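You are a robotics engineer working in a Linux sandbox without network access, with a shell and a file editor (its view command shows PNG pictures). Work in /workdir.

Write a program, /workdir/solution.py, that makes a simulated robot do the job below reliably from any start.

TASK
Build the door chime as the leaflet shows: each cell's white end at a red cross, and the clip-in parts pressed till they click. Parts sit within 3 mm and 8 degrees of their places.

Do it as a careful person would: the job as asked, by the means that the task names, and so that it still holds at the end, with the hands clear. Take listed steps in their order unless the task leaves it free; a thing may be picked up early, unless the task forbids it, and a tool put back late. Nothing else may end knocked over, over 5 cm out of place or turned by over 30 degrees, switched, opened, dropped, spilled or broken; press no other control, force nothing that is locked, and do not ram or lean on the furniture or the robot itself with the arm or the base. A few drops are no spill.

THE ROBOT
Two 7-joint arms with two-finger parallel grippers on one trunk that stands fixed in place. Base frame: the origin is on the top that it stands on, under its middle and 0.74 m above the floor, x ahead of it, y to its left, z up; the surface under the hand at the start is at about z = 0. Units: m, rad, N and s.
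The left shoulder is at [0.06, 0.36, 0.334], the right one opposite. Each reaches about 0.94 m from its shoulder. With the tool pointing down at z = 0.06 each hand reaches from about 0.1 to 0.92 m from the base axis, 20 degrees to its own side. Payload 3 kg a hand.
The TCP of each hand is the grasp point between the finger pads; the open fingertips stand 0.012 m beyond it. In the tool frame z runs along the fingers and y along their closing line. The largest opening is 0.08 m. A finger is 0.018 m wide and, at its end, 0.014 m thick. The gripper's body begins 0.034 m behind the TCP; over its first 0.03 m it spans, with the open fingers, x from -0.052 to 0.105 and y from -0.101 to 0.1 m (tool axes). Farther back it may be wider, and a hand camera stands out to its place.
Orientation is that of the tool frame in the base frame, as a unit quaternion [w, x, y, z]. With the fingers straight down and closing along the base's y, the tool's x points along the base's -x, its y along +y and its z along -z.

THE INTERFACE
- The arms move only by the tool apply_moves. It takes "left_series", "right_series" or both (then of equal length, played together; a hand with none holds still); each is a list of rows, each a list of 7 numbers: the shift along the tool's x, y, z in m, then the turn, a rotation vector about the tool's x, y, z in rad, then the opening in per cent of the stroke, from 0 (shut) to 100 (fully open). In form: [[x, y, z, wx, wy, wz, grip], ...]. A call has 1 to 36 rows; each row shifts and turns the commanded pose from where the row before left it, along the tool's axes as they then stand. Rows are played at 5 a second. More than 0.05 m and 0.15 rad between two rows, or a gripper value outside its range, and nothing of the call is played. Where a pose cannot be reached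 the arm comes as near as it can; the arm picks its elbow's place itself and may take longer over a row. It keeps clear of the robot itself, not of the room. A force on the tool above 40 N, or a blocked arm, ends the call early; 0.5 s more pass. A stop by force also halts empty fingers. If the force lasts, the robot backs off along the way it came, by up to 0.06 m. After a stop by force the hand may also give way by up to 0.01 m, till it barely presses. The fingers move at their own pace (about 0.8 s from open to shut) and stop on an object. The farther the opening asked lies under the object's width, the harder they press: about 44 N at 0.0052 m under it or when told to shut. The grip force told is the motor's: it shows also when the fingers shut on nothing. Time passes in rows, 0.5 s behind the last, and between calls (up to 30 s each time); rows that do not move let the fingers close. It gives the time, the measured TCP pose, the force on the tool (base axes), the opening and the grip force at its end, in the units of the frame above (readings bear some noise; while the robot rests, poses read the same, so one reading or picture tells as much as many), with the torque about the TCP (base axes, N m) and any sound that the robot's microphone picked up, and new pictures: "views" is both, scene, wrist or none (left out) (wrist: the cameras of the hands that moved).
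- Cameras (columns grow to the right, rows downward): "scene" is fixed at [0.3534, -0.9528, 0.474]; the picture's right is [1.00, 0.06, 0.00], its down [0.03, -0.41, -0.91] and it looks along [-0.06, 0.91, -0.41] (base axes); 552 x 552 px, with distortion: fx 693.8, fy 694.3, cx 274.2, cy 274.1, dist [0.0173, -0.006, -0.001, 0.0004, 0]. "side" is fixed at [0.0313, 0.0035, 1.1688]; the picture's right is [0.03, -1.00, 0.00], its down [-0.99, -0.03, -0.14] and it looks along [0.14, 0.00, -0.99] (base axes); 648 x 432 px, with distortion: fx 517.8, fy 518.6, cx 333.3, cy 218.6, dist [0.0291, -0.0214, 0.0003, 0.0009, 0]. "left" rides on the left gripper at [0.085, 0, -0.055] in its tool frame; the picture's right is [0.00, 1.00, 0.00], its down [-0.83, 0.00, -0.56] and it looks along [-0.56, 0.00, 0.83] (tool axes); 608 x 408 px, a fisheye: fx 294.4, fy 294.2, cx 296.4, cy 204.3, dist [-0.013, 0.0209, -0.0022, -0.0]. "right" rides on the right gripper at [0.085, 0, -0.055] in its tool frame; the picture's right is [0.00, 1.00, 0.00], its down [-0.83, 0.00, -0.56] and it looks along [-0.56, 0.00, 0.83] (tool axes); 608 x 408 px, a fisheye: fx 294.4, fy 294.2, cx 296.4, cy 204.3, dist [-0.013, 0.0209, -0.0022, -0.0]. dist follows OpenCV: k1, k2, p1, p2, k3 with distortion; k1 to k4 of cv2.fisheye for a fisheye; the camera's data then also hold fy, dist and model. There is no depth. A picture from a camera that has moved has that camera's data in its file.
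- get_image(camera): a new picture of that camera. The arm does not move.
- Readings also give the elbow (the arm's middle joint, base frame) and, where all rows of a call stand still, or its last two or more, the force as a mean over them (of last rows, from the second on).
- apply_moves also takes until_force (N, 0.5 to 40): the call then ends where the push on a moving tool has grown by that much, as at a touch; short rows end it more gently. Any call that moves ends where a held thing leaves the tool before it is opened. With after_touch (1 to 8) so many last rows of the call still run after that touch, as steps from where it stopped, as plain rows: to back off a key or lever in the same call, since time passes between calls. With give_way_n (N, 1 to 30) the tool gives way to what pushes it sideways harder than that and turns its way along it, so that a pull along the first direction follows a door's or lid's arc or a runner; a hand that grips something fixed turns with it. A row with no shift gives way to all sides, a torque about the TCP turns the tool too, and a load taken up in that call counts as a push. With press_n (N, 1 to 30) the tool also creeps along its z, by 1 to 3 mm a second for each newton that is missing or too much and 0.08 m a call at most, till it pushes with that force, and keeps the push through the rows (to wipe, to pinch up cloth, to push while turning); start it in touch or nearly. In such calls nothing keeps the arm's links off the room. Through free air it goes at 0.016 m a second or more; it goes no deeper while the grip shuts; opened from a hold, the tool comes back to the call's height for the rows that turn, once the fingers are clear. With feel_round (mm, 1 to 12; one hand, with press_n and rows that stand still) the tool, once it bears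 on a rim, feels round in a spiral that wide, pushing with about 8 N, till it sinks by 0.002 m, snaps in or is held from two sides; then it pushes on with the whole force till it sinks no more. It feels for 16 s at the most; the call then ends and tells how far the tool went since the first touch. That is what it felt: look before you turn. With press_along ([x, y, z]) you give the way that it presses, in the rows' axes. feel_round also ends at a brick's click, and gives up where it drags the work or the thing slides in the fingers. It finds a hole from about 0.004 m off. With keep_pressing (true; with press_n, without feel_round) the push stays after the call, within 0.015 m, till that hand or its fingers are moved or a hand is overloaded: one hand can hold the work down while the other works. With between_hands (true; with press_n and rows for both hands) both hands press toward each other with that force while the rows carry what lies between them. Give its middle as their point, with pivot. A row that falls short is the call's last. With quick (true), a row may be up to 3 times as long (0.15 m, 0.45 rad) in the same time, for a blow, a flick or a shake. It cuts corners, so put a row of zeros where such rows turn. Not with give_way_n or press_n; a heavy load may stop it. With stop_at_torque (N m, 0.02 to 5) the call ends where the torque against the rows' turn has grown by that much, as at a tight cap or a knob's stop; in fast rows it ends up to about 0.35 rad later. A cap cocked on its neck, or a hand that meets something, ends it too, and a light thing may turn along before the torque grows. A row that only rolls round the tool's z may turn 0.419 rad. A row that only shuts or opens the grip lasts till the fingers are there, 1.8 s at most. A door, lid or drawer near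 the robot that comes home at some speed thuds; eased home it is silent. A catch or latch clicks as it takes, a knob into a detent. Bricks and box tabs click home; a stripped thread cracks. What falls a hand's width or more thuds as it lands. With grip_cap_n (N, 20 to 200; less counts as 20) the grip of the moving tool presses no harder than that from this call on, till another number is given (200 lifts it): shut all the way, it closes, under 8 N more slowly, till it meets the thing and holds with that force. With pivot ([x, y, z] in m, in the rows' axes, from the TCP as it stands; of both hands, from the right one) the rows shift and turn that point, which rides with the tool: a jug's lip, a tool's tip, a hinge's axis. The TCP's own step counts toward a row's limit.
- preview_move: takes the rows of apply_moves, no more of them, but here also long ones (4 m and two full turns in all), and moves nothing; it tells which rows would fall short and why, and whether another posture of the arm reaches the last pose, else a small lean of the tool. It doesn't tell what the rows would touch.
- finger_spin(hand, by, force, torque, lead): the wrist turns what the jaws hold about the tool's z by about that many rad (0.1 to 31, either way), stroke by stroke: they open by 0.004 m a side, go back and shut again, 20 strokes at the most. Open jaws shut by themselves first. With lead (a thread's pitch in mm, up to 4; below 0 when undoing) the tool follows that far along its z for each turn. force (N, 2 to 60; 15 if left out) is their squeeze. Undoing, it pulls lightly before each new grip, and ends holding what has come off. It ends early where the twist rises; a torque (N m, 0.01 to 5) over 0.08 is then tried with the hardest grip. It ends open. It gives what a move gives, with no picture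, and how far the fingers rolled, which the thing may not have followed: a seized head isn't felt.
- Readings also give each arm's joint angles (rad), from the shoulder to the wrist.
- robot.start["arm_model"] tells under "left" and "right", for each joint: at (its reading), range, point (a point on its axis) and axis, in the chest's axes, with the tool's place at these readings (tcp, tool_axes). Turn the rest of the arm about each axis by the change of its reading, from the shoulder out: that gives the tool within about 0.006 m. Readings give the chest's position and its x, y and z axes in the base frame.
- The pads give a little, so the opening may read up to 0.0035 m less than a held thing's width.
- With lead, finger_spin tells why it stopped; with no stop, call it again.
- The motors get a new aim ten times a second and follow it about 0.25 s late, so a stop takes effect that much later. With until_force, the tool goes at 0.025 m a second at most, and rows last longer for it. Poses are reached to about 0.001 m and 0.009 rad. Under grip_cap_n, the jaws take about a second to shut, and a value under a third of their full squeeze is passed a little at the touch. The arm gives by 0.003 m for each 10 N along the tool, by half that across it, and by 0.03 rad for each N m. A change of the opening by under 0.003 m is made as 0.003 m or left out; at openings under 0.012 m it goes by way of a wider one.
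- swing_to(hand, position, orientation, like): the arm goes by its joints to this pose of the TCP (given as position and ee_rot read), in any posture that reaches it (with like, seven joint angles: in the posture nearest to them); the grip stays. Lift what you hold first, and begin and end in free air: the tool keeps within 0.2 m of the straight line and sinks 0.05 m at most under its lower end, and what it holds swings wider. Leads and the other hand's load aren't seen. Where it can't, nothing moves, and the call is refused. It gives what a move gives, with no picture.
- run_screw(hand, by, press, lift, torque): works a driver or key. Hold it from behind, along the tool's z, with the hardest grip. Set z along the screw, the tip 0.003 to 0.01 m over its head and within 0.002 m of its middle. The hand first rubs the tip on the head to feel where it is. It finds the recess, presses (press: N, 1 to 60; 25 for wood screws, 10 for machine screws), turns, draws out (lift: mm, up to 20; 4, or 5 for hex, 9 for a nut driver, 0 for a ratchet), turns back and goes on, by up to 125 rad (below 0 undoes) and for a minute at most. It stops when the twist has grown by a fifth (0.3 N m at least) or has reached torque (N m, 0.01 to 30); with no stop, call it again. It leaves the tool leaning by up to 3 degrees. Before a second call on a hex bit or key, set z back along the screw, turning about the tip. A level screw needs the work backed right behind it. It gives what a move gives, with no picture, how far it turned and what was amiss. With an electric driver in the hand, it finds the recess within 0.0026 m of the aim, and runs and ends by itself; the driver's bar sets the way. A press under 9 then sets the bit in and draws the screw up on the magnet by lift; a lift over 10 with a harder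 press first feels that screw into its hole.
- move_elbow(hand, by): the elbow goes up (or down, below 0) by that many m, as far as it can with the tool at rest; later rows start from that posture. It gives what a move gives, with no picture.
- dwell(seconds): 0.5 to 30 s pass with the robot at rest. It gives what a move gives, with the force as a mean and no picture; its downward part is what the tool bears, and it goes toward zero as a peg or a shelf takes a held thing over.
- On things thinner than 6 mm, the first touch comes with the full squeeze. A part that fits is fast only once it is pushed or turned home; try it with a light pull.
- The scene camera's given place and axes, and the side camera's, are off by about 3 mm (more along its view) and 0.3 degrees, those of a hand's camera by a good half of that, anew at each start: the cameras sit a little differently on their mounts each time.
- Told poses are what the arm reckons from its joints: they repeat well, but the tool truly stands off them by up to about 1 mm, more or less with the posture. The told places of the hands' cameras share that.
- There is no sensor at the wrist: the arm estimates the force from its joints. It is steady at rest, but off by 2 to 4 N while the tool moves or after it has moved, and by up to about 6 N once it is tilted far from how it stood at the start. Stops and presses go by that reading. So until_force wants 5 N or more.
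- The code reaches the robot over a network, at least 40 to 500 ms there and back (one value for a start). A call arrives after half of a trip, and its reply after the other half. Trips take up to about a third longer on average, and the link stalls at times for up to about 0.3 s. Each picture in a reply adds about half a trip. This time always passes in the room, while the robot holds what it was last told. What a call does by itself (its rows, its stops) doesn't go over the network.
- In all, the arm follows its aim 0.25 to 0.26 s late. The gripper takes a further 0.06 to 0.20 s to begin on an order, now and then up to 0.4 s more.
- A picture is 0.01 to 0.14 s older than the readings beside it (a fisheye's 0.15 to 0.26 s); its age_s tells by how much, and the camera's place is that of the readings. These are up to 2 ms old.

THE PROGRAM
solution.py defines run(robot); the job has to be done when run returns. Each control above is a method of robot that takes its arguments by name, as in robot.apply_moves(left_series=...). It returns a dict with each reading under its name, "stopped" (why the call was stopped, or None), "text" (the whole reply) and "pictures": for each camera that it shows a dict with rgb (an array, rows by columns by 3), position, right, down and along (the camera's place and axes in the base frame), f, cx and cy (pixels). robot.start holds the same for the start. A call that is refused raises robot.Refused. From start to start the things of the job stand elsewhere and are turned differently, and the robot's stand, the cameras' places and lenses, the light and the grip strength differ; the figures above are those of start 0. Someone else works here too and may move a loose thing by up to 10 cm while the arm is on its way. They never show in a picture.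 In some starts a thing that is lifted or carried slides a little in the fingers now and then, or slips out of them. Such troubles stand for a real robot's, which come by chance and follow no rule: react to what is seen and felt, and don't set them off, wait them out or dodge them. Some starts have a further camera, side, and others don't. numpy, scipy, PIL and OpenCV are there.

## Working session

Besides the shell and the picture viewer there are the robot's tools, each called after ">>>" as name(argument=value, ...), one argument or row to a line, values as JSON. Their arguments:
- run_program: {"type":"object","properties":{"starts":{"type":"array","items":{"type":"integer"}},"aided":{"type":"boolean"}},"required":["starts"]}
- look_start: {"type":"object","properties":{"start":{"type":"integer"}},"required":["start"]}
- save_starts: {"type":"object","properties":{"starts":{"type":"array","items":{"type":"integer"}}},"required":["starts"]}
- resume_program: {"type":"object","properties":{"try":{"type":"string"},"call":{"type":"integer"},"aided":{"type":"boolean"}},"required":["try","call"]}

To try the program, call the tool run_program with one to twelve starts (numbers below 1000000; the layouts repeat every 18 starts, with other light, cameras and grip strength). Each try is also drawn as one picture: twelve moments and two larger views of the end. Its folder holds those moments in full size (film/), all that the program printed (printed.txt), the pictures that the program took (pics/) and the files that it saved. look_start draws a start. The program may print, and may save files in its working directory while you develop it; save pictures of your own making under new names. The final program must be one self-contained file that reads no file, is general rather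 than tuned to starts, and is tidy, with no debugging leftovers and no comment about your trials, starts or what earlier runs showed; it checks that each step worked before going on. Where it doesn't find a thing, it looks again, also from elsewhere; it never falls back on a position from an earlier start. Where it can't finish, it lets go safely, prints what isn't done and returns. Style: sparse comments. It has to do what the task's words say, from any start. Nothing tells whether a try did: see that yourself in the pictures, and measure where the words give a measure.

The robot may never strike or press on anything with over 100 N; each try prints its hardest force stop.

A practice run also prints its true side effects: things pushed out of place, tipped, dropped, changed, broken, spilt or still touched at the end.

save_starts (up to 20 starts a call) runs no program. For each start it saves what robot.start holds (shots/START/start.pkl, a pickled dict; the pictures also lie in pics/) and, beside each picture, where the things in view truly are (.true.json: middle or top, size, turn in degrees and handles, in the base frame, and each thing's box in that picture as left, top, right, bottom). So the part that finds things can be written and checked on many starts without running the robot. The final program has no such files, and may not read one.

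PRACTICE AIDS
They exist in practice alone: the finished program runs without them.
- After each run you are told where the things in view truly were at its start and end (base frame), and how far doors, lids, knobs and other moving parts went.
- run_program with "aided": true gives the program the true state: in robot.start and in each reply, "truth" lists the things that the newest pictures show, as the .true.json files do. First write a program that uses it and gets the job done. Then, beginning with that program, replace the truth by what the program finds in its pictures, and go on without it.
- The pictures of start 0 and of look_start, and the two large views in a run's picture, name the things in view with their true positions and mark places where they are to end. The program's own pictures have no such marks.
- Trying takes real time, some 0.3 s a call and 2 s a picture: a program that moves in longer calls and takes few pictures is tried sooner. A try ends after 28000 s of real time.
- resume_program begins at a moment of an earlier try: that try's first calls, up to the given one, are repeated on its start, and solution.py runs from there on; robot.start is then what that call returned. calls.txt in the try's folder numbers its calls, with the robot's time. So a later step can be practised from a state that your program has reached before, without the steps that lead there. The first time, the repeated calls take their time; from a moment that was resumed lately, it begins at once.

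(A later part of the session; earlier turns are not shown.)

```bash
cd /workdir && cat src/c_view.py && cat src/b_models.py
```

```text
# ---------------------------------------------------------------- pictures

FIXED = 1e-6


def tone(colours):
    """Log colour with the brightness played down, so that shade counts less than paint."""
    logs = np.log(np.maximum(colours, 0) + 14)
    return logs - 0.55 * logs.mean(-1, keepdims=True)


def paint_cost(colours, paint):
    """How unlike the paint the colours are, allowing for any shade from a bright top to a dim side."""
    top, side = tone(SHADES[paint, 0]), tone(SHADES[paint, 1])
    away, run = tone(colours) - top, side - top
    share = np.clip(np.sum(away * run, -1) / (np.sum(run ** 2, -1) + 1e-9), -0.4, 1.4)
    return np.where(paint == UNKNOWN, 0.3, np.linalg.norm(away - share[..., None] * run, axis=-1))


@functools.cache
def paint_table():
    """The likeliest paint for each colour, in steps of four."""
    colours = np.indices((64, 64, 64)).transpose(1, 2, 3, 0) * 4 + 1.5
    return np.argmin([paint_cost(colours, paint) for paint in range(len(PAINTS))], 0).astype(np.uint8)


def balanced(image):
    red, green, blue = np.log(image[::4, ::4].reshape(-1, 3) + 1).T
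    wood = (green > 3.8) & (np.abs(red - green - 0.27) < 0.2) & (np.abs(green - blue - 0.5) < 0.25)
    if wood.sum() < 200:
        return image
    return image * (SHADES[WOOD, 0] / np.median(image[::4, ::4].reshape(-1, 3)[wood], 0)).astype(np.float32)


class View:
    """One picture from a hand's fisheye camera."""

    def __init__(self, picture, tool, opening, mount):
        self.image = balanced(picture["rgb"].astype(np.float32))
        self.focal = np.array([picture["f"], picture["fy"]])
        self.centre = np.array([picture["cx"], picture["cy"]])
        self.dist = np.array(picture["dist"], float)
        self.tool, self.hand, self.mount = tool, hand_shape(opening), mount

    @property
    def pose(self):
        return self.tool @ self.mount

    def paints(self):
        """The paint that each pixel seems to have."""
        colours = np.clip(cv2.GaussianBlur(self.image, (0, 0), 0.8), 0, 255).astype(int) // 4
        return paint_table()[colours[..., 0], colours[..., 1], colours[..., 2]]

    def wood(self):
        red, green, blue = np.log(cv2.GaussianBlur(self.image, (0, 0), 0.8) + 1).transpose(2, 0, 1)
        wood = (np.abs(red - green - 0.29) < 0.14) & (np.abs(green - blue + 0.4 * green - 2.5) < 0.21)
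        return cv2.morphologyEx(wood.astype(np.float32), cv2.MORPH_OPEN, np.ones((5, 5), np.uint8))

    def expected(self, scene):
        """The paint that the scene would show at each pixel."""
        height, width = self.image.shape[:2]
        pixels = np.stack(np.meshgrid(np.arange(1, width, 4) + 0.5, np.arange(1, height, 4) + 0.5), -1)
        paints = self.render(self.rays(pixels.reshape(-1, 2)), scene)[1].reshape(pixels.shape[:2]) * self.covers(pixels)
        return cv2.resize(paints.astype(np.uint8), (width, height), interpolation=cv2.INTER_NEAREST)

    def bend(self, angle):
        return angle * np.polyval(np.r_[self.dist[::-1], 1], angle ** 2)

    def project(self, points):
        local = apply(inverse(self.pose), points)
        radius = np.linalg.norm(local[..., :2], axis=-1) + 1e-12
        scale = self.bend(np.arctan2(radius, local[..., 2])) / radius
        return self.centre + self.focal * local[..., :2] * scale[..., None]

    def rays(self, pixels):
        flat = (pixels - self.centre) / self.focal
        radius = np.linalg.norm(flat, axis=-1) + 1e-12
        angle = radius.copy()
        for _ in range(4):
            angle -= self.bend(angle) - radius
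        return np.concatenate([flat * (np.sin(angle) / radius)[..., None], np.cos(angle)[..., None]], -1) @ self.pose[:3, :3].T

    def covers(self, pixels, border=3):
        size = np.array(self.image.shape[1::-1])
        return (np.all((pixels > border) & (pixels < size - 1 - border), -1)
                & (np.linalg.norm((pixels - self.centre) / self.focal, axis=-1) < 1.0))

    def sample(self, pixels, image=None):
        grid = pixels.astype(np.float32).reshape(len(pixels), -1, 2)
        colours = cv2.remap(self.image if image is None else image, grid, None, cv2.INTER_CUBIC, borderMode=cv2.BORDER_REPLICATE)
        return colours.reshape(*pixels.shape[:-1], -1)

    def render(self, rays, scene):
        """Depth, paint and colour of what each ray meets: the table, the hand, or one of the scene's (shape, pose)."""
        origin = self.pose[:3, 3]
        depth = origin[2] / np.maximum(-rays[:, 2], 1e-6)
        paint, rise = np.where(depth < 1.0, WOOD, UNKNOWN), np.ones(len(rays))
        for shape, pose in scene + [(self.hand, self.tool)]:
            reach, face = shape.cast(apply(inverse(pose), origin), rays @ pose[:3, :3])
            nearer = reach < depth + 8 * MM * (paint == WOOD)
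            depth[nearer], paint[nearer], rise[nearer] = reach[nearer], shape.paint[face[nearer]], shape.planes[face[nearer], :3] @ pose[2, :3]
        return depth, paint, shaded(paint, rise)

    def render_over(self, rays, shape, pose, behind):
        """Draws one more shape into a rendering; also tells which rays meet it."""
        depth, paint, colour = behind
        reach, face = shape.cast(apply(inverse(pose), self.pose[:3, 3]), rays @ pose[:3, :3])
        met = reach < depth + np.where(paint == UNKNOWN, 0, 4 * MM)
        own = shaded(shape.paint[face], shape.planes[face, :3] @ pose[2, :3])
        return np.where(met, reach, np.inf), np.where(met, shape.paint[face], paint), np.where(met[:, None], own, colour), met


def shaded(paint, rise):
    return SHADES[paint, 1] + (SHADES[paint, 0] - SHADES[paint, 1]) * np.clip(rise, 0, 1)[:, None]


class Outline:
    """The edges of a shape that a view should show, and where the picture has them."""

    def __init__(self, view, shape, pose, others, spacing=4.0):
        self.view = view
        origin = view.pose[:3, 3]
        pixel = np.linalg.norm(apply(pose, shape.middle) - origin) / view.focal[0]
        points, runs = shape.edge_points(spacing * pixel)
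        keep = view.covers(view.project(apply(pose, points)), 6)
        points, runs = points[keep], runs[keep]
        rays = apply(pose, points) - origin
        across = unit(np.cross(runs @ pose[:3, :3].T, rays))
        behind = view.render(unit(rays), others)
        sides = [view.render_over(unit(rays + across * side * 2e-5), shape, pose, behind) for side in (1, -1)]
        (depth_a, paint_a, colour_a, met_a), (depth_b, paint_b, colour_b, met_b) = sides
        inward = across @ pose[:3, :3] * (1.0 * met_a - met_b)[:, None]
        points = points + inward * shape.bevel * np.median(np.abs(inward), 1, keepdims=True)
        contrast = tone(colour_a) - tone(colour_b)
        keep = np.abs(np.minimum(depth_a, depth_b) - np.linalg.norm(rays, axis=1)) < 1.2 * MM
        keep &= (np.linalg.norm(contrast, axis=1) > 0.2) & (paint_a != UNKNOWN) & (paint_b != UNKNOWN)
        self.points, self.fold, self.contrast = points[keep], (paint_a == paint_b)[keep], unit(contrast[keep])
        self.own_side, self.own_paint = met_a[keep], np.where(met_a, paint_a, paint_b)[keep]
        here = apply(pose, self.points)
        run = unit(view.project(here + runs[keep] @ pose[:3, :3].T * 1e-4) - view.project(here))
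        self.normals = run[:, ::-1] * [1, -1]
        self.normals *= np.sign(np.sum(self.normals * (view.project(here + across[keep] * 1e-4) - view.project(here)), 1))[:, None]

    def search(self, pose, reach):
        """Looks along each normal, up to reach pixels, for the strongest step of the expected kind."""
        start = self.view.project(apply(pose, self.points))
        self.found, self.strength = start, np.zeros(len(start))
        if not len(start):
            return
        offsets = np.arange(-reach - 2.5, reach + 2.6, 0.5)
        line = start[:, None] + self.normals[:, None] * offsets[:, None]
        run = self.normals[:, None, ::-1] * [1, -1]
        colours = sum(self.view.sample(line + run * side) for side in (-1, 0, 1)) / 3
        inside = np.where(self.own_side[:, None, None], colours[:, 8:], colours[:, :-8])
        offsets, tones, colours = offsets[4:-4], tone(colours), colours[:, 2:-2]
        change, broad = tones[:, 6:-2] - tones[:, 2:-6], tones[:, 8:] - tones[:, :-8]
        likeness = np.clip(np.einsum("snkc,nc->snk", unit(np.array([change, broad])), self.contrast).max(0) * 2, 0, 1)
        likeness *= np.clip(2 - paint_cost(inside, self.own_paint[:, None]) / 0.35, 0, 1)
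        light = 130 * (np.maximum(colours, 0) / 130) ** 1.5
        slope = np.linalg.norm(light[:, 4:] - light[:, :-4], axis=2)
        middle = slope[:, 1:-1]
        peak = (middle >= slope[:, :-2]) & (middle > slope[:, 2:])
        worth = peak * np.sqrt(middle * np.linalg.norm(change, axis=2)[:, 1:-1]) * likeness[:, 1:-1]
        best = np.argmax(worth * np.exp(-0.5 * (offsets[1:-1] / reach) ** 2), 1)
        rows = np.arange(len(best))
        before, top, after = (slope[rows, best + k] for k in range(3))
        offset = offsets[best + 1] + 0.25 * (after - before) / np.maximum(2 * top - before - after, 1e-6) * (worth[rows, best] > 0)
        self.found = start + self.normals * offset[:, None]
        self.strength = np.clip((worth[rows, best] - 0.4) / 1.6, 0, 1) * np.where(self.fold, 0.5, 1)

    def misfit(self, pose):
        return np.sum((self.view.project(apply(pose, self.points)) - self.found) * self.normals, 1)


def robust_step(misfits, count, weights, scale, pull, sigma):
    """One Gauss-Newton step for misfits(step) in pixels; pull +- sigma is what the step should be otherwise."""
    now = misfits(np.zeros(count))
    slopes = np.stack([(misfits(step) - now) / 1e-5 for step in np.eye(count) * 1e-5], 1)
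    step = np.zeros(count)
    for _ in range(4):
        weight = weights / (1 + ((now + slopes @ step) / scale) ** 2) ** 2 / scale ** 2
        normal = slopes.T @ (slopes * weight[:, None]) + np.diag(sigma ** -2.0)
        step = np.linalg.solve(normal, pull / sigma ** 2 - slopes.T @ (weight * now))
    return step


def outlines_of(views, pieces, pose, others):
    """The outlines of a thing made of (shape, seat) pieces, with their points in the thing's own frame."""
    placed = [(shape, pose @ seat) for shape, seat in pieces]
    for view, (index, (shape, seat)) in itertools.product(views, enumerate(pieces)):
        outline = Outline(view, *placed[index], others + placed[:index] + placed[index + 1:])
        outline.points = apply(seat, outline.points)
        yield outline


def fit(views, shape, pose, others, sigma, reaches=(6, 3, 2), axes=np.eye(3), riders=()):
    """Refines a pose on the pictures' edges. sigma: how far it may shift along and turn about the given axes.

    Returns the pose, and the share of the expected edges that the pictures show."""
    start, basis, sigma = pose, np.kron(np.eye(2), axes), np.array(sigma, float)
    for reach in reaches:
        outlines = list(outlines_of(views, [(shape, np.eye(4)), *riders], pose, others))
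        for _ in range(2):
            for outline in outlines:
                outline.search(pose, reach)
            weights = np.concatenate([outline.strength for outline in outlines])
            if len(weights) < 8:
                return pose, 0.0

            def misfits(step):
                return np.concatenate([outline.misfit(nudged(pose, basis @ step)) for outline in outlines])
            pull = basis.T @ step_between(pose, start)
            pose = nudged(pose, basis @ robust_step(misfits, 6, weights, reach / 2, pull, sigma))
    plain = ~np.concatenate([outline.fold for outline in outlines])
    shown = (np.abs(misfits(np.zeros(6))) < 1) * np.minimum(2 * weights, 1)
    return pose, float(shown[plain].sum() / max(plain.sum(), 8))


def calibrate(views, plate, others):
    """Fits the camera's place on its hand, and the plate's place and turn, to views of the plate from several sides."""
    mount, moved = views[0].mount, np.zeros(9)
    sigma = np.array([5 * MM, 5 * MM, FIXED, FIXED, FIXED, 0.05] + 3 * [2 * MM])

    def misfits(step):
        for view in views:
            view.mount = shifted(mount, (moved + step)[6:])
        return np.concatenate([outline.misfit(nudged(plate, (moved + step)[:6])) for outline in outlines])

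    for reach in (8, 5, 3, 2):
        outlines = [Outline(view, PLATE, nudged(plate, moved[:6]), others, 8.0) for view in views]
        for outline in outlines:
            outline.search(nudged(plate, moved[:6]), reach)
        moved = moved + robust_step(misfits, 9, np.concatenate([outline.strength for outline in outlines]), reach / 2, -moved, sigma)
        misfits(np.zeros(9))
    return views[0].mount, nudged(plate, moved[:6])


# ---------------------------------------------------------------- the kit and the hand (sizes in mm)

# Each paint as seen on a top face and on a side face, with the picture balanced on the table's wood.
COLOURS = {
    "unknown": ((128, 128, 128), (128, 128, 128)), "wood": ((170, 130, 80), (95, 68, 34)),
    "mat": ((50, 80, 56), (25, 50, 28)), "white": ((225, 215, 192), (135, 116, 90)),
    "grey": ((86, 88, 90), (42, 32, 25)), "black": ((34, 31, 32), (27, 18, 7)),
    "red": ((188, 58, 24), (102, 26, 3)), "green": ((37, 123, 54), (21, 62, 11)),
    "yellow": ((218, 167, 18), (146, 104, 3)), "blue": ((27, 83, 163), (24, 45, 82)),
    "copper": ((185, 84, 17), (118, 48, 3)), "brass": ((200, 150, 25), (120, 75, 12)),
    "steel": ((175, 165, 160), (108, 78, 34)),
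}
PAINTS = list(COLOURS)
UNKNOWN, WOOD, MAT, WHITE, GREY = range(5)
SHADES = np.array(list(COLOURS.values()), float)
CAMERA = frame((0.085, 0, -0.055), rot(-34.3 * DEG * EY) @ rot(90 * DEG * EZ))
FINGERTIP = 12.3 * MM
PLATE_TOP = 7 * MM
RACK_FLOOR, TRAY_FLOOR = 6 * MM, 4 * MM


def pocket(u, v, half_u, half_v, rim=6.0, lined=True):
    prisms = []
    for side in (1, -1):
        profile = [(0, 0), (2.6, 0), (2.6, rim), (1.5, rim), (0, rim - 1.5)]
        prisms.append(Prism([(v + side * (half_v + out), z) for out, z in profile], 0, about(half_u + 2.6, u), "white"))
        prisms.append(Prism([(z, u + side * (half_u + out)) for out, z in profile], 1, about(half_v + 2.6, v), "white"))
    return prisms + lined * [block(about(half_u, u), about(half_v, v), (0, rim - 1.5), "grey", solid=False)]


def plate_shape():
    arc = [(112 + 8 * np.cos(angle), 84 + 8 * np.sin(angle)) for angle in np.radians([0, 30, 60, 90])]
    half = arc + [(-x, y) for x, y in arc[::-1]]
    prisms = [Prism(half + [(-x, -y) for x, y in half], 2, (-3, 0), "white"),
              block(about(142), about(107), (-7, -5), "mat", traced=False, solid=False),
              block(about(7, 83), about(4.6), (0, 27), "white"), block(about(4, 83), about(2.5), (27, 36), "white")]
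    for u, v, half_u, half_v in [(-79, 0, 12, 30), (-27, 0, 12, 30), (19, 0, 7, 24), (0, 77, 31, 10), (0, -77, 42, 10)]:
        prisms += pocket(u, v, half_u + 0.3, half_v + 0.3)
    for side in (1, -1):
        prisms += pocket(side * 46.9, 50, 8.3, 9.3) + pocket(side * 55.2, -50, 8.3, 9.3) + pocket(83, side * 21, 25.5, 13.3, 9.0, False)
        prisms += [block(about(3, side * u), about(5, v), (0, 18), "white") for u, v in ((89, 50), (104, -50))]
        prisms += [block(about(0.5, 83 + end), about(5, side * 21), (8, 18), "steel", traced=False) for end in (26.4, -26.4)]
        for u, half_u, half_v, paint in ((15, 6.9, 1.8, "red"), (15, 1.8, 6.9, "red"), (-15, 6, 1.8, "black")):
            prisms.append(block(about(half_u, 83 + side * u), about(half_v, side * 21), (0, 0.05), paint, solid=False))
    return Shape(prisms)


def hand_shape(opening):
    """The hand with some margin, as it hides things from its own camera."""
    half = opening / 2 / MM
    prisms = [block(about(27), about(104), (-110, -32), "unknown")]
    for side in (1, -1):
        prisms.append(block(about(10.5), (side * (half - 1), side * (half + 15)), (-6.5, 14), "unknown"))
        shank = [(side * (half + y), z) for y, z in ((2, -5), (16, 2), (29, -24), (29, -34), (8, -34))]
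        prisms.append(Prism(shank, 0, about(12), "unknown"))
    return Shape(prisms)


class Kind:
    """A sort of part. Its origin is the middle of its underside as it sits in the chime.

    body: the half sizes of the box in which the fingers take it; rests: the axes that may point up, the likeliest
    first; seat_grip: the closing axis and the height of the grasp point for putting it in; let_go: how far above
    its seat it is released; foot: a second box by which it can be taken."""

    def __init__(self, name, prisms, paint, body, rests, seat_grip, bevel=0.0, reversible=True, clips=True, let_go=0.0, foot=None):
        self.name, self.shape, self.paint, self.clips = name, Shape(prisms, bevel), PAINTS.index(paint), clips
        self.body = np.array(body) * MM
        self.centre = self.body[2] * EZ
        self.rests, self.seat_axis, self.seat_height = rests, seat_grip[0], seat_grip[1] * MM
        self.let_go = let_go * MM
        self.top = max(high[2] for low, high in self.shape.bounds if low[1] < 14 * MM and high[1] > -14 * MM)
        self.twins = [np.eye(4)] + reversible * [frame(axes=yawed(np.pi))]
        self.foot = foot and Kind(name, prisms, paint, foot, rests, seat_grip)

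    def resting(self, up, yaw, place, floor=0.0):
        """Its pose with that axis up and its centre over the place."""
        along = EX if abs(up[0]) < 0.5 else EY
        axes = yawed(yaw, np.array([along, np.cross(up, along), up]))
        height = floor + self.centre @ up - (self.shape.corners @ up).min()
        return frame(np.r_[place[:2], height] - axes @ self.centre, axes)


def resonator(name, half):
    prisms = [block(about(half), about(10), (0, 34), "grey"), rod(1, (22, 0), 7.5, about(10.05), "black", solid=False)]
    return Kind(name, prisms, "grey", (half, 10, 17), (EY, EZ, EX, -EZ), (1, 26), 0.85)


def tone_bar(name, half, paint):
    return Kind(name, [block(about(half), about(1.5), (0, 26), paint)], paint, (half, 1.5, 13), (EY,), (1, 30), clips=False, let_go=6)


COIL = Kind("coil", [block(about(12), about(30), (0, 6.6), "black"), rod(1, (20, 0), 11.4, about(22), "copper"),
                     block(about(11.8), (22, 26), (6.6, 32.5), "black"), block(about(11.8), (-26, -22), (6.6, 32.5), "black"),
                     rod(1, (20, 0), 2.3, about(42), "steel", 8, traced=False)],
            "copper", (12, 26, 16.25), (EX, EZ, -EZ), (0, 24), foot=(12, 30, 3.3))
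TERMINAL = Kind("terminal block", [block(about(7), about(24), (0, 20), "green")]
                + [rod(2, (0, y), 3.7, (20, 22), "steel", 10, traced=False) for y in (-15, 0, 15)],
                "green", (7, 24, 11), (EX, EZ, -EZ, EY), (0, 20.5), 0.5)
CELL = Kind("cell", [rod(0, (0, 13), 13, (-24.6, 11.5), "blue", 24), rod(0, (0, 13), 13, (11.5, 24.3), "white", 24)],
            "blue", (25, 13, 13), (EZ, EX, -EX), (0, 32), 0.5, reversible=False, clips=False)
STRAP = Kind("strap", [block(about(9), (side * 2.8, side * 32), (0, 12), "yellow") for side in (1, -1)]
             + [block((side * 4.3, side * 9), about(2.8), (0, 12), "yellow") for side in (1, -1)],
             "yellow", (9, 32, 6), (EZ, EX, EY), (0, 14.5), 0.4)
MOUNT = Kind("bar mount", [block(about(8), about(9), (0, 11), "red")]
             + [Prism([(side * y, z) for y, z in ((1.75, 11), (9, 11), (9, 23), (3.75, 23), (1.75, 21))], 0, about(8), "red")
                for side in (1, -1)],
             "red", (8, 9, 11.5), (EX, EZ, EY, -EZ), (0, 21))
SHORT_RESONATOR, LONG_RESONATOR = resonator("short resonator", 31), resonator("long resonator", 42)
SHORT_BAR, LONG_BAR = tone_bar("short tone bar", 85, "steel"), tone_bar("long tone bar", 100, "brass")
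BARS = (SHORT_BAR, LONG_BAR)
PLATE = plate_shape()
LEAFLET = Shape([Prism([(0, 0), (193, 0), (145, 265)], 0, about(210), "unknown")])

# The leaflet's steps in order: the part, its place on the plate and its turn there.
STEPS = [(kind, frame(np.array(place) * MM, yawed(turn))) for kind, place, turn in [
    (COIL, (-79, 0, 0), 0), (COIL, (-27, 0, 0), 0), (TERMINAL, (19, 0, 0), 0),
    (CELL, (83, 21, 0), 0), (CELL, (83, -21, 0), np.pi), (STRAP, (83, 0, 27), 0),
    (LONG_RESONATOR, (0, -77, 0), 0), (SHORT_RESONATOR, (0, 77, 0), 0),
    (MOUNT, (55.2, -50, 0), 0), (MOUNT, (-55.2, -50, 0), 0), (MOUNT, (46.9, 50, 0), 0), (MOUNT, (-46.9, 50, 0), 0),
    (LONG_BAR, (0, -50, 11), 0), (SHORT_BAR, (0, 50, 11), 0)]]
KIT = collections.Counter(kind for kind, _ in STEPS)
```

```bash
cd /workdir && export OMP_NUM_THREADS=1 && grep -n "\.paints" src/*.py && cat > t8.py <<'EOF'
from dev import *
import sys,collections
out=collections.defaultdict(list)
for d in sorted(sum([glob.glob(f'runs/{r}_start*') for r in sys.argv[1:]],[])):
    acc=collections.defaultdict(list); wood=[]
    fs=sorted(glob.glob(d+'/v*.pkl'))[14:200:3]
    for f in fs:
        v=loadv(f); side=v.d['side']
        for i,(k,p) in enumerate(v.d['loose']):
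            kind=KINDS[k]
            if kind in BARS: continue
            c=apply(p,kind.centre)
            if np.linalg.norm(c-v.pose[:3,3])>0.3: continue
            pts=apply(p, kind.centre + kind.body * (np.indices((5, 5, 5)).reshape(3, -1).T - 2) / 3)
            px=v.project(pts); s=pts-v.pose[:3,3]
            if not v.covers(px).all(): continue
            depth,behind,_=v.render(unit(s),scene_of(v,i))
            seen=(behind!=UNKNOWN)&(depth>np.linalg.norm(s,axis=1))
            if seen.mean()<.9: continue
            col,row=np.round(px[seen]).astype(int).T
            acc[k,side].append(np.bincount(v.paints[row,col],minlength=13)/seen.sum())
    for (k,side),L in acc.items():
        m=np.median(L,0); out[k].append((d[5:],side,len(L),m,np.min([x[np.unique(KINDS[k].shape.paint)].sum() for x in L])))
for k,L in out.items():
    print(k)
    L.sort(key=lambda x:x[3][KINDS[k].paint])
    for d,side,n,m,mn in L[:5]+L[len(L)//2:len(L)//2+1]:
        print('  ',d,side,n,' '.join('%s %.2f'%(PAINTS[j],m[j]) for j in np.argsort(-m)[:4]),'min own %.2f'%mn)
EOF
python t8.py 022 025 026
```

```text
src/c_wfind.py:12:    mask = cv2.morphologyEx((np.isin(view.paints, paints) & (accounted == 0)).astype(np.uint8), cv2.MORPH_OPEN, np.ones((3, 3), np.uint8))
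src/c_xchart.py:75:    green = averaged(*gather(views, [view.paints == MAT for view in views], chart.points))
src/c_xchart.py:89:    return chart.search([averaged(*gather([view], [view.paints == WHITE], chart.points))], outline, np.arange(-60, 61, 3))[1]
src/c_xchart.py:96:    pale = averaged(*gather(views, [view.paints == WHITE for view in views], chart.points))
src/c_xchart.py:149:    sheen[cv2.dilate(np.uint8(view.paints == MAT), np.ones((3, 3), np.uint8)) > 0] = 0
src/h_bench.py:172:        own = np.isin(view.paints[rows, columns], part.kind.shape.paint)
cell
   025_start106 right 3 unknown 0.29 white 0.16 blue 0.10 grey 0.06 min own 0.14
   022_start55 left 4 unknown 0.60 blue 0.19 white 0.10 steel 0.05 min own 0.07
   022_start71 right 8 unknown 0.37 blue 0.19 white 0.16 steel 0.06 min own 0.29
   022_start65 right 8 unknown 0.38 blue 0.20 white 0.13 steel 0.09 min own 0.12
   026_start108 right 1 unknown 0.65 blue 0.22 white 0.09 steel 0.02 min own 0.31
   022_start68 right 9 blue 0.40 unknown 0.28 white 0.18 grey 0.04 min own 0.37
coil
   025_start111 left 1 wood 0.95 steel 0.05 mat 0.00 unknown 0.00 min own 0.05
   026_start111 right 2 black 0.41 grey 0.17 wood 0.14 unknown 0.12 min own 0.48
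   026_start104 right 4 black 0.34 grey 0.23 copper 0.12 unknown 0.12 min own 0.39
   026_start110 right 8 black 0.52 grey 0.20 copper 0.13 wood 0.08 min own 0.36
   026_start111 left 6 black 0.39 grey 0.18 copper 0.18 unknown 0.08 min own 0.56
   022_start57 right 3 copper 0.60 black 0.18 unknown 0.10 wood 0.03 min own 0.46
terminal block
   022_start55 left 1 unknown 1.00 wood 0.00 mat 0.00 white 0.00 min own 0.00
   026_start110 right 1 mat 0.77 unknown 0.10 green 0.10 white 0.03 min own 0.10
   022_start70 right 1 unknown 0.50 green 0.20 white 0.11 wood 0.11 min own 0.20
   022_start59 left 1 unknown 0.31 green 0.22 wood 0.15 white 0.13 min own 0.30
   025_start107 right 2 mat 0.40 green 0.30 unknown 0.14 wood 0.07 min own 0.22
   026_start113 right 1 green 0.62 unknown 0.38 mat 0.00 wood 0.00 min own 0.62
strap
   022_start65 left 1 brass 0.52 unknown 0.34 black 0.11 copper 0.02 min own 0.00
   025_start108 left 1 brass 0.96 yellow 0.04 unknown 0.00 wood 0.00 min own 0.04
   026_start108 left 2 brass 0.94 yellow 0.05 copper 0.01 unknown 0.00 min own 0.01
   025_start105 right 1 unknown 0.47 brass 0.33 yellow 0.18 copper 0.02 min own 0.18
   025_start108 right 2 brass 0.76 yellow 0.18 unknown 0.04 copper 0.02 min own 0.16
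   026_start104 right 2 yellow 0.65 unknown 0.18 steel 0.12 brass 0.04 min own 0.51
long resonator
   022_start61 right 3 black 0.84 unknown 0.00 mat 0.00 wood 0.00 min own 0.00
   025_start107 left 1 black 0.62 grey 0.37 unknown 0.02 wood 0.00 min own 0.98
   026_start107 left 1 black 0.60 grey 0.38 unknown 0.02 wood 0.00 min own 0.98
   025_start109 left 1 black 0.59 grey 0.41 unknown 0.00 wood 0.00 min own 1.00
   022_start68 left 1 grey 0.48 black 0.42 unknown 0.10 wood 0.00 min own 0.90
   025_start104 left 1 grey 0.76 black 0.21 unknown 0.03 wood 0.00 min own 0.97
bar mount
   026_start111 right 3 copper 0.67 unknown 0.17 red 0.14 steel 0.02 min own 0.10
   026_start110 right 1 copper 0.43 red 0.38 unknown 0.14 black 0.02 min own 0.38
   025_start107 right 2 red 0.50 unknown 0.31 copper 0.09 brass 0.04 min own 0.10
   025_start110 left 2 red 0.61 copper 0.29 unknown 0.08 black 0.02 min own 0.53
   025_start111 right 9 red 0.64 copper 0.34 unknown 0.04 mat 0.00 min own 0.17
   025_start102 left 5 red 0.84 unknown 0.04 mat 0.00 wood 0.00 min own 0.62
short resonator
   025_start107 left 1 black 0.79 grey 0.21 unknown 0.00 wood 0.00 min own 1.00
   025_start112 left 1 black 0.72 grey 0.28 unknown 0.00 wood 0.00 min own 1.00
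   022_start65 left 3 black 0.68 grey 0.32 unknown 0.00 wood 0.00 min own 0.99
   022_start66 right 3 black 0.61 grey 0.39 unknown 0.00 wood 0.00 min own 1.00
   026_start103 left 1 black 0.59 grey 0.40 unknown 0.01 wood 0.00 min own 0.99
   025_start103 left 1 grey 0.75 black 0.23 unknown 0.02 wood 0.00 min own 0.98
```

```bash
cd /workdir && grep -H " inspect " runs/02[2356]_*/log.txt | grep "<" | python -c "
import sys,re,collections
d=collections.defaultdict(list)
for l in sys.stdin:
    m=re.match(r'runs/(\S+)/log.txt:\s*(\S+) inspect (.*) <(.*) \((.*)\) (\S+) (\S+) (\S+) (\S+)>',l)
    if m: d[m[4]].append((float(m[7]),float(m[6]),m[1],m[2],m[9]))
for k,v in d.items():
    v.sort(); print(k,len(v),'median match %.2f'%v[len(v)//2][0]); print('   ',v[:6])
"; cat sv2.py
```

```text
coil 121 median match 0.15
    [(0.0816, 0.761, '023_start72', '199.6', 'False'), (0.0839, 0.874, '022_start65', '89.5', 'False'), (0.0905, 0.783, '023_start72', '102.3', 'False'), (0.108, 0.728, '025_start111', '182.6', 'True'), (0.11, 0.776, '023_start73', '340.2', 'False'), (0.113, 0.92, '025_start111', '166.6', 'True')]
terminal block 77 median match 0.19
    [(0.0771, 1.0, '023_start72', '279.8', 'False'), (0.0789, 0.867, '025_start110', '311.2', 'False'), (0.0978, 1.0, '025_start111', '270.5', 'False'), (0.0987, 0.989, '025_start102', '448.8', 'False'), (0.101, 0.993, '023_start89', '358.5', 'False'), (0.102, 0.72, '025_start111', '280.7', 'True')]
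strap 82 median match 0.18
    [(0.113, 0.997, '026_start104', '192.6', 'False'), (0.117, 0.964, '026_start104', '200.2', 'False'), (0.12, 0.948, '025_start106', '474.3', 'False'), (0.12, 0.989, '025_start111', '498.6', 'False'), (0.122, 0.967, '026_start102', '522.0', 'True'), (0.123, 0.989, '026_start102', '385.5', 'False')]
cell 138 median match 0.15
    [(0.0755, 0.893, '026_start113', '91.4', 'False'), (0.0989, 0.89, '023_start70', '567.3', 'False'), (0.103, 0.862, '025_start111', '347.5', 'False'), (0.105, 0.85, '026_start111', '105.9', 'False'), (0.105, 0.899, '022_start70', '384.7', 'False'), (0.105, 0.907, '025_start111', '453.8', 'False')]
long resonator 87 median match 0.28
    [(0.099, 1.0, '025_start106', '826.2', 'False'), (0.0995, 0.991, '025_start106', '820.6', 'False'), (0.1, 1.0, '025_start106', '802.9', 'False'), (0.101, 0.973, '025_start106', '814.8', 'False'), (0.101, 1.0, '025_start106', '796.9', 'False'), (0.101, 1.0, '025_start106', '850.2', 'False')]
short resonator 70 median match 0.27
    [(0.0737, 0.868, '025_start106', '744.3', 'False'), (0.106, 0.71, '025_start102', '1063.3', 'True'), (0.107, 0.861, '025_start106', '749.2', 'False'), (0.124, 0.836, '025_start102', '1051.7', 'True'), (0.168, 0.878, '023_start73', '859.0', 'False'), (0.17, 0.88, '023_start89', '733.6', 'False')]
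bar mount 209 median match 0.24
    [(0.122, 0.875, '026_start112', '404.1', 'False'), (0.133, 0.985, '023_start81', '1038.7', 'False'), (0.136, 0.982, '026_start103', '436.9', 'False'), (0.144, 0.81, '023_start81', '986.4', 'False'), (0.148, 0.952, '022_start65', '825.4', 'False'), (0.155, 0.829, '026_start105', '349.7', 'False')]
"""survey offline: which parts are found"""
from rp import *
import S,multiprocessing as mp
S.note=lambda *a:None
def one(d):
    b=Builder(types.SimpleNamespace(start=st)); views=[loadv(f'{d}/v{i:03d}.pkl') for i in range(8)]
    b.plate,b.leaflet=find_plate(views),find_leaflet(views)
    if b.plate is None or b.leaflet is None: return d,'NOT FOUND'
    v14=loadv(f'{d}/v014.pkl')
    if v14.d['plate'] is not None:
        b.plate=v14.d['plate']
        for v in views:
            for n in (10,13,14,15,16,17,18,19,20,21,22,23,24,25,26,27,28,29,30,31,32,33,34,35,36,37,38,39,40):
                w=pickle.load(open(f'{d}/v{n:03d}.pkl','rb'))
                if n>13 and w['side']==v.d['side']: v.mount=w['mount']; break
    b.chart_table(views)
    s=int(d.split('start')[1])%18
    import fake
    _,_,parts=fake.world(S,s)
    bad=[(p.kind.name,(p.centre*1e3).round().tolist()) for p in b.loose if not any(q.kind is p.kind and np.linalg.norm(q.centre-p.centre)<0.015 for q in parts)]
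    lost=[(q.kind.name,(q.centre*1e3).round().tolist()) for q in parts if not any(q.kind is p.kind and np.linalg.norm(q.centre-p.centre)<0.015 for p in b.loose)]
    return d[5:],'wrong',bad,'lost',lost
if __name__=='__main__':
    for r in mp.Pool(2).imap(one,sys.argv[1:]): print(*r,flush=True)
```

```bash
cd /workdir && cp -r src src_bak12 && python - <<'EOF'
from ed import sub
sub('b_models.py','PAINTS = list(COLOURS)\n','PAINTS = list(COLOURS)\nLOOKALIKES = {"yellow": "brass", "green": "mat", "red": "copper"}\n')
sub('b_models.py','''        self.body = np.array(body) * MM
''','''        self.looks = np.union1d(self.shape.paint, [PAINTS.index(LOOKALIKES.get(paint, paint))])
        self.body = np.array(body) * MM
''')
sub('h_bench.py','np.isin(view.paints[rows, columns], part.kind.shape.paint)','np.isin(view.paints[rows, columns], part.kind.looks)')
sub('h_bench.py','''    def notice(self, views, anything=False):
        """Forgets the parts that the views show to be gone, and adds those that they show anew: the missing ones, or any."""
''','''    def notice(self, views, anything=False, loosely=False):
        """Forgets the parts that the views show to be gone, and adds those that they show anew: the missing ones, or any.

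        loosely: it goes by all the paints that a part may seem to have, as it does for one that is lost."""
''')
sub('h_bench.py','''                fallen = [np.unique(kind.shape.paint)] * (kind in self.last_seen)
                hints += [(distance, place, kind.paint, view) for paints in [[kind.paint], *fallen] for distance, place in blobs(view, kind, paints, expected)]
''','''                for paints in [[kind.paint], kind.looks][:1 + (loosely or kind in self.last_seen)]:
                    hints += [(distance, place, kind.paint, view) for distance, place in blobs(view, kind, paints, expected)]
''')
sub('h_bench.py','''        self.notice(views)
        self.holders''','''        self.notice(views)
        if self.missing():
            self.notice(views, loosely=True)
        self.holders''')
EOF
export OMP_NUM_THREADS=1; python t7.py runs/026_start102 45 46 | grep gone; python t7.py runs/026_start108 $(./lb.sh 026_start108 215 230 | grep -o 'v0[0-9]*' | tr -d v | sed 's/^0//') ; ./lb.sh 026_start104 185 201;  ./lb.sh 026_start106 245 262; ./lb.sh 026_start106 355 380
```

```text
 gone False
 gone False
32 [('strap', [236.0, -233.0, 6.0], [0.0, 0.0, 1.0])]
 gone False
 paints [  0   0   0   0   0   0   0   0   1   0   1 123] [8 8 8] [240. 190.  52.]
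 rec (0.8787794324010004, np.float64(0.1899013218237547), np.float64(0.46745796126743433))
33 [('strap', [236.0, -234.0, 6.0], [0.0, 0.0, 1.0])]
 gone False
 paints [  0   0   0   0   0   0   0   0   5   0   1 119] [8 8 8] [236. 187.  44.]
 rec (0.9857142857142858, np.float64(0.22002971001144528), np.float64(0.4907195682973644))
34 [('strap', [235.0, -233.0, 6.0], [0.0, 0.0, 1.0])]
 gone False
 paints [  0   0   0   0   0   0   0   0   6   0   1 118] [8 8 8] [232. 181.  46.]
 rec (0.9571428571428572, np.float64(0.2030287526098039), np.float64(0.5139667447802345))
35 [('strap', [235.0, -233.0, 6.0], [0.0, 0.0, 1.0])]
 gone False
 paints [  0   0   0   0   0   0   0   0  11   0   1 113] [8 8 8] [230. 177.  41.]
 rec (0.9571428571428572, np.float64(0.22131118808483233), np.float64(0.43431589548712657))
36 [('strap', [235.0, -233.0, 6.0], [0.0, 0.0, 1.0])]
 gone False
 paints [  0   0   0   0   0   0   0   0  19   0   2 104] [8 8 8] [227. 178.  40.]
 rec (0.9696969696969697, np.float64(0.22996000133096176), np.float64(0.521025280823946))
 188.8    stop r15 changed by as much as was asked[-1.9, 1.5, 2.1] z 37.8 w 47.9 
 188.8 push 15 [-0.1 0.1 -1.1 mm | -0.0 -0.1 -0.2 deg] False 
 190.6 locate [1.4 -0.1 0.0 mm | -0.0 0.0 -0.8 deg] 0.764 [v033]r
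 192.6 inspect strap <strap (0 0 1) 0.997 0.113 0.359 False> [v034]r
 192.6 move strap right (554.2 -6.5 6.0 mm) (0 0 1) -> (470.0 -460.0 0.0 mm) (0 0 1) False False 
 194.8 locate [0.0 1.2 -0.0 mm | -0.0 0.0 0.2 deg] 0.287 [v035]r
 194.8 PRINT the strap is not where it was; trying again 
 200.2 inspect strap <strap (0 0 1) 0.964 0.117 0.364 False> [v037]r
 200.2 move strap right (504.1 -60.7 6.0 mm) (0 0 1) -> (345.8 -60.4 34.0 mm) (0 0 1) True False 
 247.1    stop r16 changed by as much as was asked[-0.8, 0.8, 1.3] z 39.0 w 47.3 
 247.1 push 15 [-0.3 -1.3 0.0 mm | -0.2 0.0 0.1 deg] False 
 248.9 locate [-2.2 0.5 0.0 mm | -0.0 -0.0 0.3 deg] 0.935 [v038]l
 252.7 inspect strap None [v039]l
 252.7 PRINT the strap is not where it was; trying again 
 256.2 inspect strap None [v040]l
 256.2 PRINT the strap is not where it was; trying again 
 361.4 inspect strap <strap (0 0 1) 0.967 0.241 0.446 False> [v059]l
 361.4 move strap left (270.2 -254.1 6.0 mm) (0 0 1) -> (293.7 -106.1 34.0 mm) (0 0 1) True False 
 363.6 locate [-0.3 -1.2 0.0 mm | -0.0 0.0 -0.3 deg] 1 [v060]l
 366.4 at part [0.4 -0.9 -0.2 mm | 0.1 0.0 -0.2 deg] 
 367.6 width -0.018 
 369.4 PRINT the fingers did not get the strap; trying again 
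 379.0 inspect strap <strap (0 0 1) 0.938 0.248 0.37 False> [v062]l
 379.0 move strap left (288.9 -351.3 6.0 mm) (0 0 1) -> (470.0 480.0 0.0 mm) (0 0 1) False False 
```

```bash
cd /workdir && export OMP_NUM_THREADS=1 && time python sv2.py runs/026_start* runs/022_start* 2>&1 | tail -30
```

```text
026_start102 wrong [] lost []
026_start103 wrong [] lost []
026_start104 wrong [] lost []
026_start105 wrong [] lost []
026_start106 wrong [] lost []
026_start107 wrong [] lost []
026_start108 wrong [] lost []
026_start109 wrong [] lost []
026_start110 wrong [] lost []
026_start111 wrong [('long resonator', [393.0, 300.0, 10.0])] lost [('short resonator', [387.0, 312.0, 10.0])]
026_start112 wrong [] lost []
026_start113 wrong [] lost []
022_start54 wrong [] lost []
022_start55 wrong [] lost []
022_start56 wrong [] lost []
022_start57 wrong [('long resonator', [390.0, 304.0, 10.0]), ('short resonator', [721.0, -568.0, 36.0])] lost [('short resonator', [387.0, 312.0, 10.0])]
022_start59 wrong [] lost []
022_start61 wrong [] lost []
022_start62 wrong [] lost []
022_start65 wrong [] lost []
022_start66 wrong [] lost []
022_start68 wrong [] lost []
022_start70 wrong [] lost []
022_start71 wrong [] lost []
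real	6m1.425s
user	11m20.388s
sys	0m5.860s
```

```bash
cd /workdir && export OMP_NUM_THREADS=1; python t7.py runs/026_start106 39 40 41 42; python show2.py 026s106:39,40,41,42,43,44
```

```text
39 [('strap', [271.0, -259.0, 6.0], [0.0, 0.0, 1.0])]
 gone False
 paints [50  5  0  0  0  0  0  0  1  0  1 56 12] [8 8 8] [150. 107.  13.]
 rec (0.9021739130434783, np.float64(0.12254306519633228), np.float64(0.4500196506378651))
40 [('strap', [269.0, -254.0, 6.0], [0.0, 0.0, 1.0])]
 gone False
 paints [72  0  0  0  0  0  0  0  0  0  0 53] [8 8 8] [184. 141.  43.]
 rec (0.9090907531070517, np.float64(0.09531946349888054), np.float64(0.4649315934143943))
41 []
42 []
```

View /workdir/v/a.png

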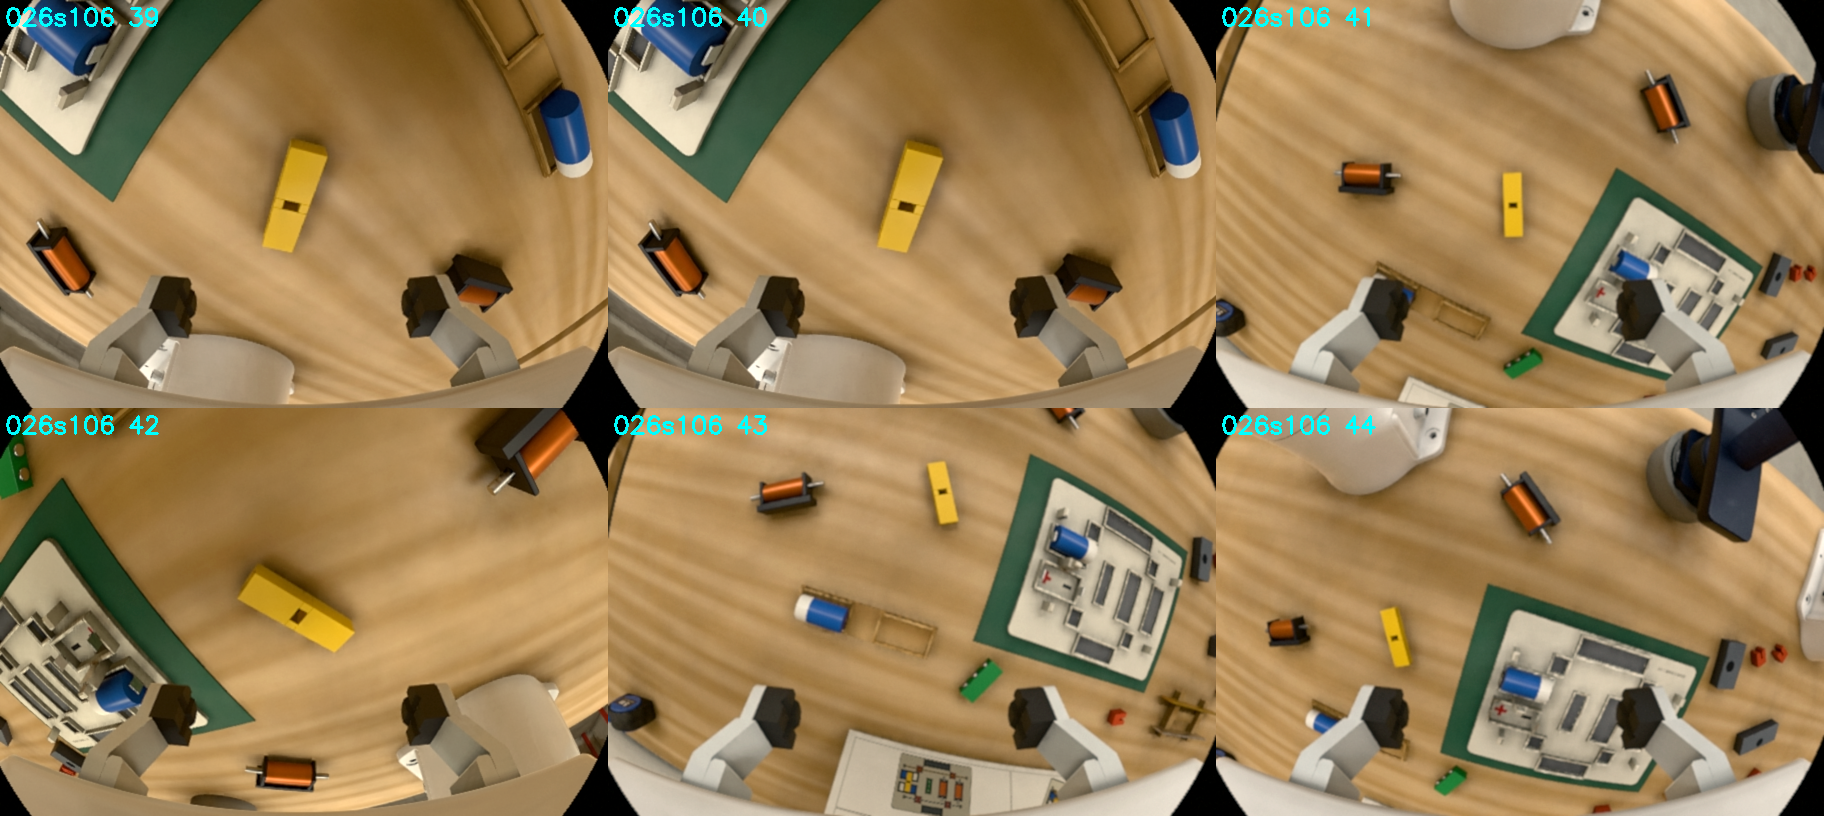

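```bash
cd /workdir && export OMP_NUM_THREADS=1 && cat > t9.py <<'EOF'
from dev import *
import sys,collections,re,multiprocessing as mp
def one(d):
    out=[]
    L=open(d+'/log.txt').read().split('\n'); last=None
    for l in L:
        m=re.search(r'\[v(\d+)\]',l)
        if m: last=int(m[1])
        m=re.search(r' (locate|plate) \[.*\] (\S+)',l)
        if m and float(m[2])>(0.8 if m[1]=='locate' else 0.6):
            if m[1]=='plate' and np.random.rand()<0.8: continue
            v=loadv(f'{d}/v{last:03d}.pkl'); sc=scene_of(v)
            if m[1]=='plate': items=[(s,p) for s,p in sc[:1+len(v.d['seated'])]]
            else:
                c=[(np.linalg.norm((apply(p,KINDS[k].centre)-v.tool[:3,3])[:2]),KINDS[k].shape,p) for k,p in v.d['loose']]
                if not c: continue
                items=[min(c,key=lambda x:x[0])[1:]]
            px=np.stack(np.meshgrid(np.arange(150,460,2),np.arange(60,400,2)),-1); rays=v.rays(px.reshape(-1,2).astype(float))
            depth,paint,col=v.render(rays,sc if m[1]=='plate' else items)
            paint=paint.reshape(px.shape[:2]); col=col.reshape(*px.shape[:2],3); im=v.image[px[...,1],px[...,0]]
            for p in np.unique(paint):
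                if p<2: continue
                rise=(col[...,0]-SHADES[p,1,0])/(SHADES[p,0,0]-SHADES[p,1,0])
                for j,mask in enumerate((rise>0.8,rise<0.2)):
                    mk=cv2.erode(np.uint8(mask&(paint==p)),np.ones((3,3),np.uint8))>0
                    if mk.sum()>25: out.append((d[5:],v.d['side'],m[1],int(p),j,np.median(im[mk],0)))
    return out
if __name__=='__main__':
    R=sum(mp.Pool(2).map(one,sorted(sum([glob.glob(f'runs/{r}_start*') for r in ('022','023','025','026')],[]))),[])
    pickle.dump(R,open('/tmp/cols.pkl','wb'))
    for p in range(2,13):
        for j in (0,1):
            C=np.array([r[5] for r in R if r[3]==p and r[4]==j])
            if len(C)<5: continue
            cost=paint_cost(C,np.full(len(C),p)); dist=np.linalg.norm(tone(C)-tone(SHADES[p,j]),axis=1)
            print('%-7s'%PAINTS[p],'top ' if j==0 else 'side',len(C),'model',SHADES[p,j].astype(int),'p3',np.percentile(C,3,0).astype(int),'med',np.median(C,0).astype(int),'p97',np.percentile(C,97,0).astype(int),'cost',np.percentile(cost,[50,90,99]),'dist',np.percentile(dist,[50,90,99]))
EOF
time python t9.py
```

```text
mat     top  236 model [50 80 56] p3 [14 41 14] med [31 58 34] p97 [55 80 57] cost [0.07 0.2  0.32] dist [0.29 0.53 0.7 ]
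white   top  393 model [225 215 192] p3 [105  92  70] med [190 178 157] p97 [236 226 209] cost [0.03 0.07 0.13] dist [0.14 0.47 0.73]
white   side 231 model [135 116  90] p3 [37 31  6] med [64 53 35] p97 [110  98 125] cost [0.54 0.82 1.  ] dist [0.67 0.96 1.15]
grey    top  459 model [86 88 90] p3 [31 26 18] med [61 59 58] p97 [98 94 89] cost [0.07 0.15 0.21] dist [0.28 0.61 0.9 ]
grey    side 249 model [42 32 25] p3 [22 14  3] med [37 28 14] p97 [60 52 45] cost [0.15 0.33 0.51] dist [0.29 0.53 0.68]
black   top  384 model [34 31 32] p3 [3 1 0] med [21 15 10] p97 [76 70 60] cost [0.24 0.58 0.7 ] dist [0.49 0.81 0.89]
black   side 293 model [27 18  7] p3 [4 0 0] med [18  9  1] p97 [32 21  8] cost [0.2  0.52 0.69] dist [0.28 0.53 0.69]
red     top  489 model [188  58  24] p3 [89  9  2] med [152  45   9] p97 [186  64  33] cost [0.17 0.34 0.52] dist [0.37 0.64 0.86]
red     side 441 model [102  26   3] p3 [58  9  0] med [95 23  1] p97 [127  35   3] cost [0.12 0.25 0.47] dist [0.16 0.29 0.59]
green   top  234 model [ 37 123  54] p3 [ 9 68 14] med [ 27 101  39] p97 [ 72 136  83] cost [0.26 0.39 0.51] dist [0.32 0.51 0.7 ]
green   side 238 model [21 62 11] p3 [ 6 30  0] med [18 50  5] p97 [35 73 17] cost [0.18 0.36 0.46] dist [0.3  0.44 0.53]
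yellow  top  136 model [218 167  18] p3 [145 105   2] med [212 161   7] p97 [255 225  59] cost [0.23 0.35 0.58] dist [0.38 0.5  0.71]
yellow  side 134 model [146 104   3] p3 [105  75   0] med [158 116   2] p97 [196 154  16] cost [0.19 0.33 0.51] dist [0.21 0.36 0.62]
blue    top  260 model [ 27  83 163] p3 [ 8 35  2] med [ 33  73 127] p97 [140  96 158] cost [0.19 0.41 2.21] dist [0.34 0.65 2.67]
blue    side 166 model [24 45 82] p3 [2 6 4] med [13 22 37] p97 [144 100 147] cost [0.46 1.08 2.2 ] dist [0.56 1.18 2.32]
copper  top  263 model [185  84  17] p3 [109  43   0] med [144  63   5] p97 [255 137  63] cost [0.11 0.27 0.6 ] dist [0.4  0.53 0.74]
copper  side 95 model [118  48   3] p3 [82 28  0] med [103  37   0] p97 [125  58   6] cost [0.09 0.21 0.39] dist [0.16 0.25 0.41]
brass   top  59 model [200 150  25] p3 [93 62  0] med [123  83   6] p97 [201 149  25] cost [0.28 0.52 0.55] dist [0.49 0.64 0.69]
brass   side 38 model [120  75  12] p3 [70 40  0] med [117  71   1] p97 [131  91  28] cost [0.36 0.51 0.6 ] dist [0.41 0.51 0.6 ]
steel   top  112 model [175 165 160] p3 [39 69 37] med [120 107  92] p97 [228 224 204] cost [0.15 0.21 1.03] dist [0.34 0.71 1.14]
steel   side 58 model [108  78  34] p3 [19 47  5] med [101  71  28] p97 [181 172 164] cost [0.05 0.22 0.96] dist [0.24 0.85 1.06]
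real	1m10.925s
user	2m8.863s
sys	0m4.530s
```

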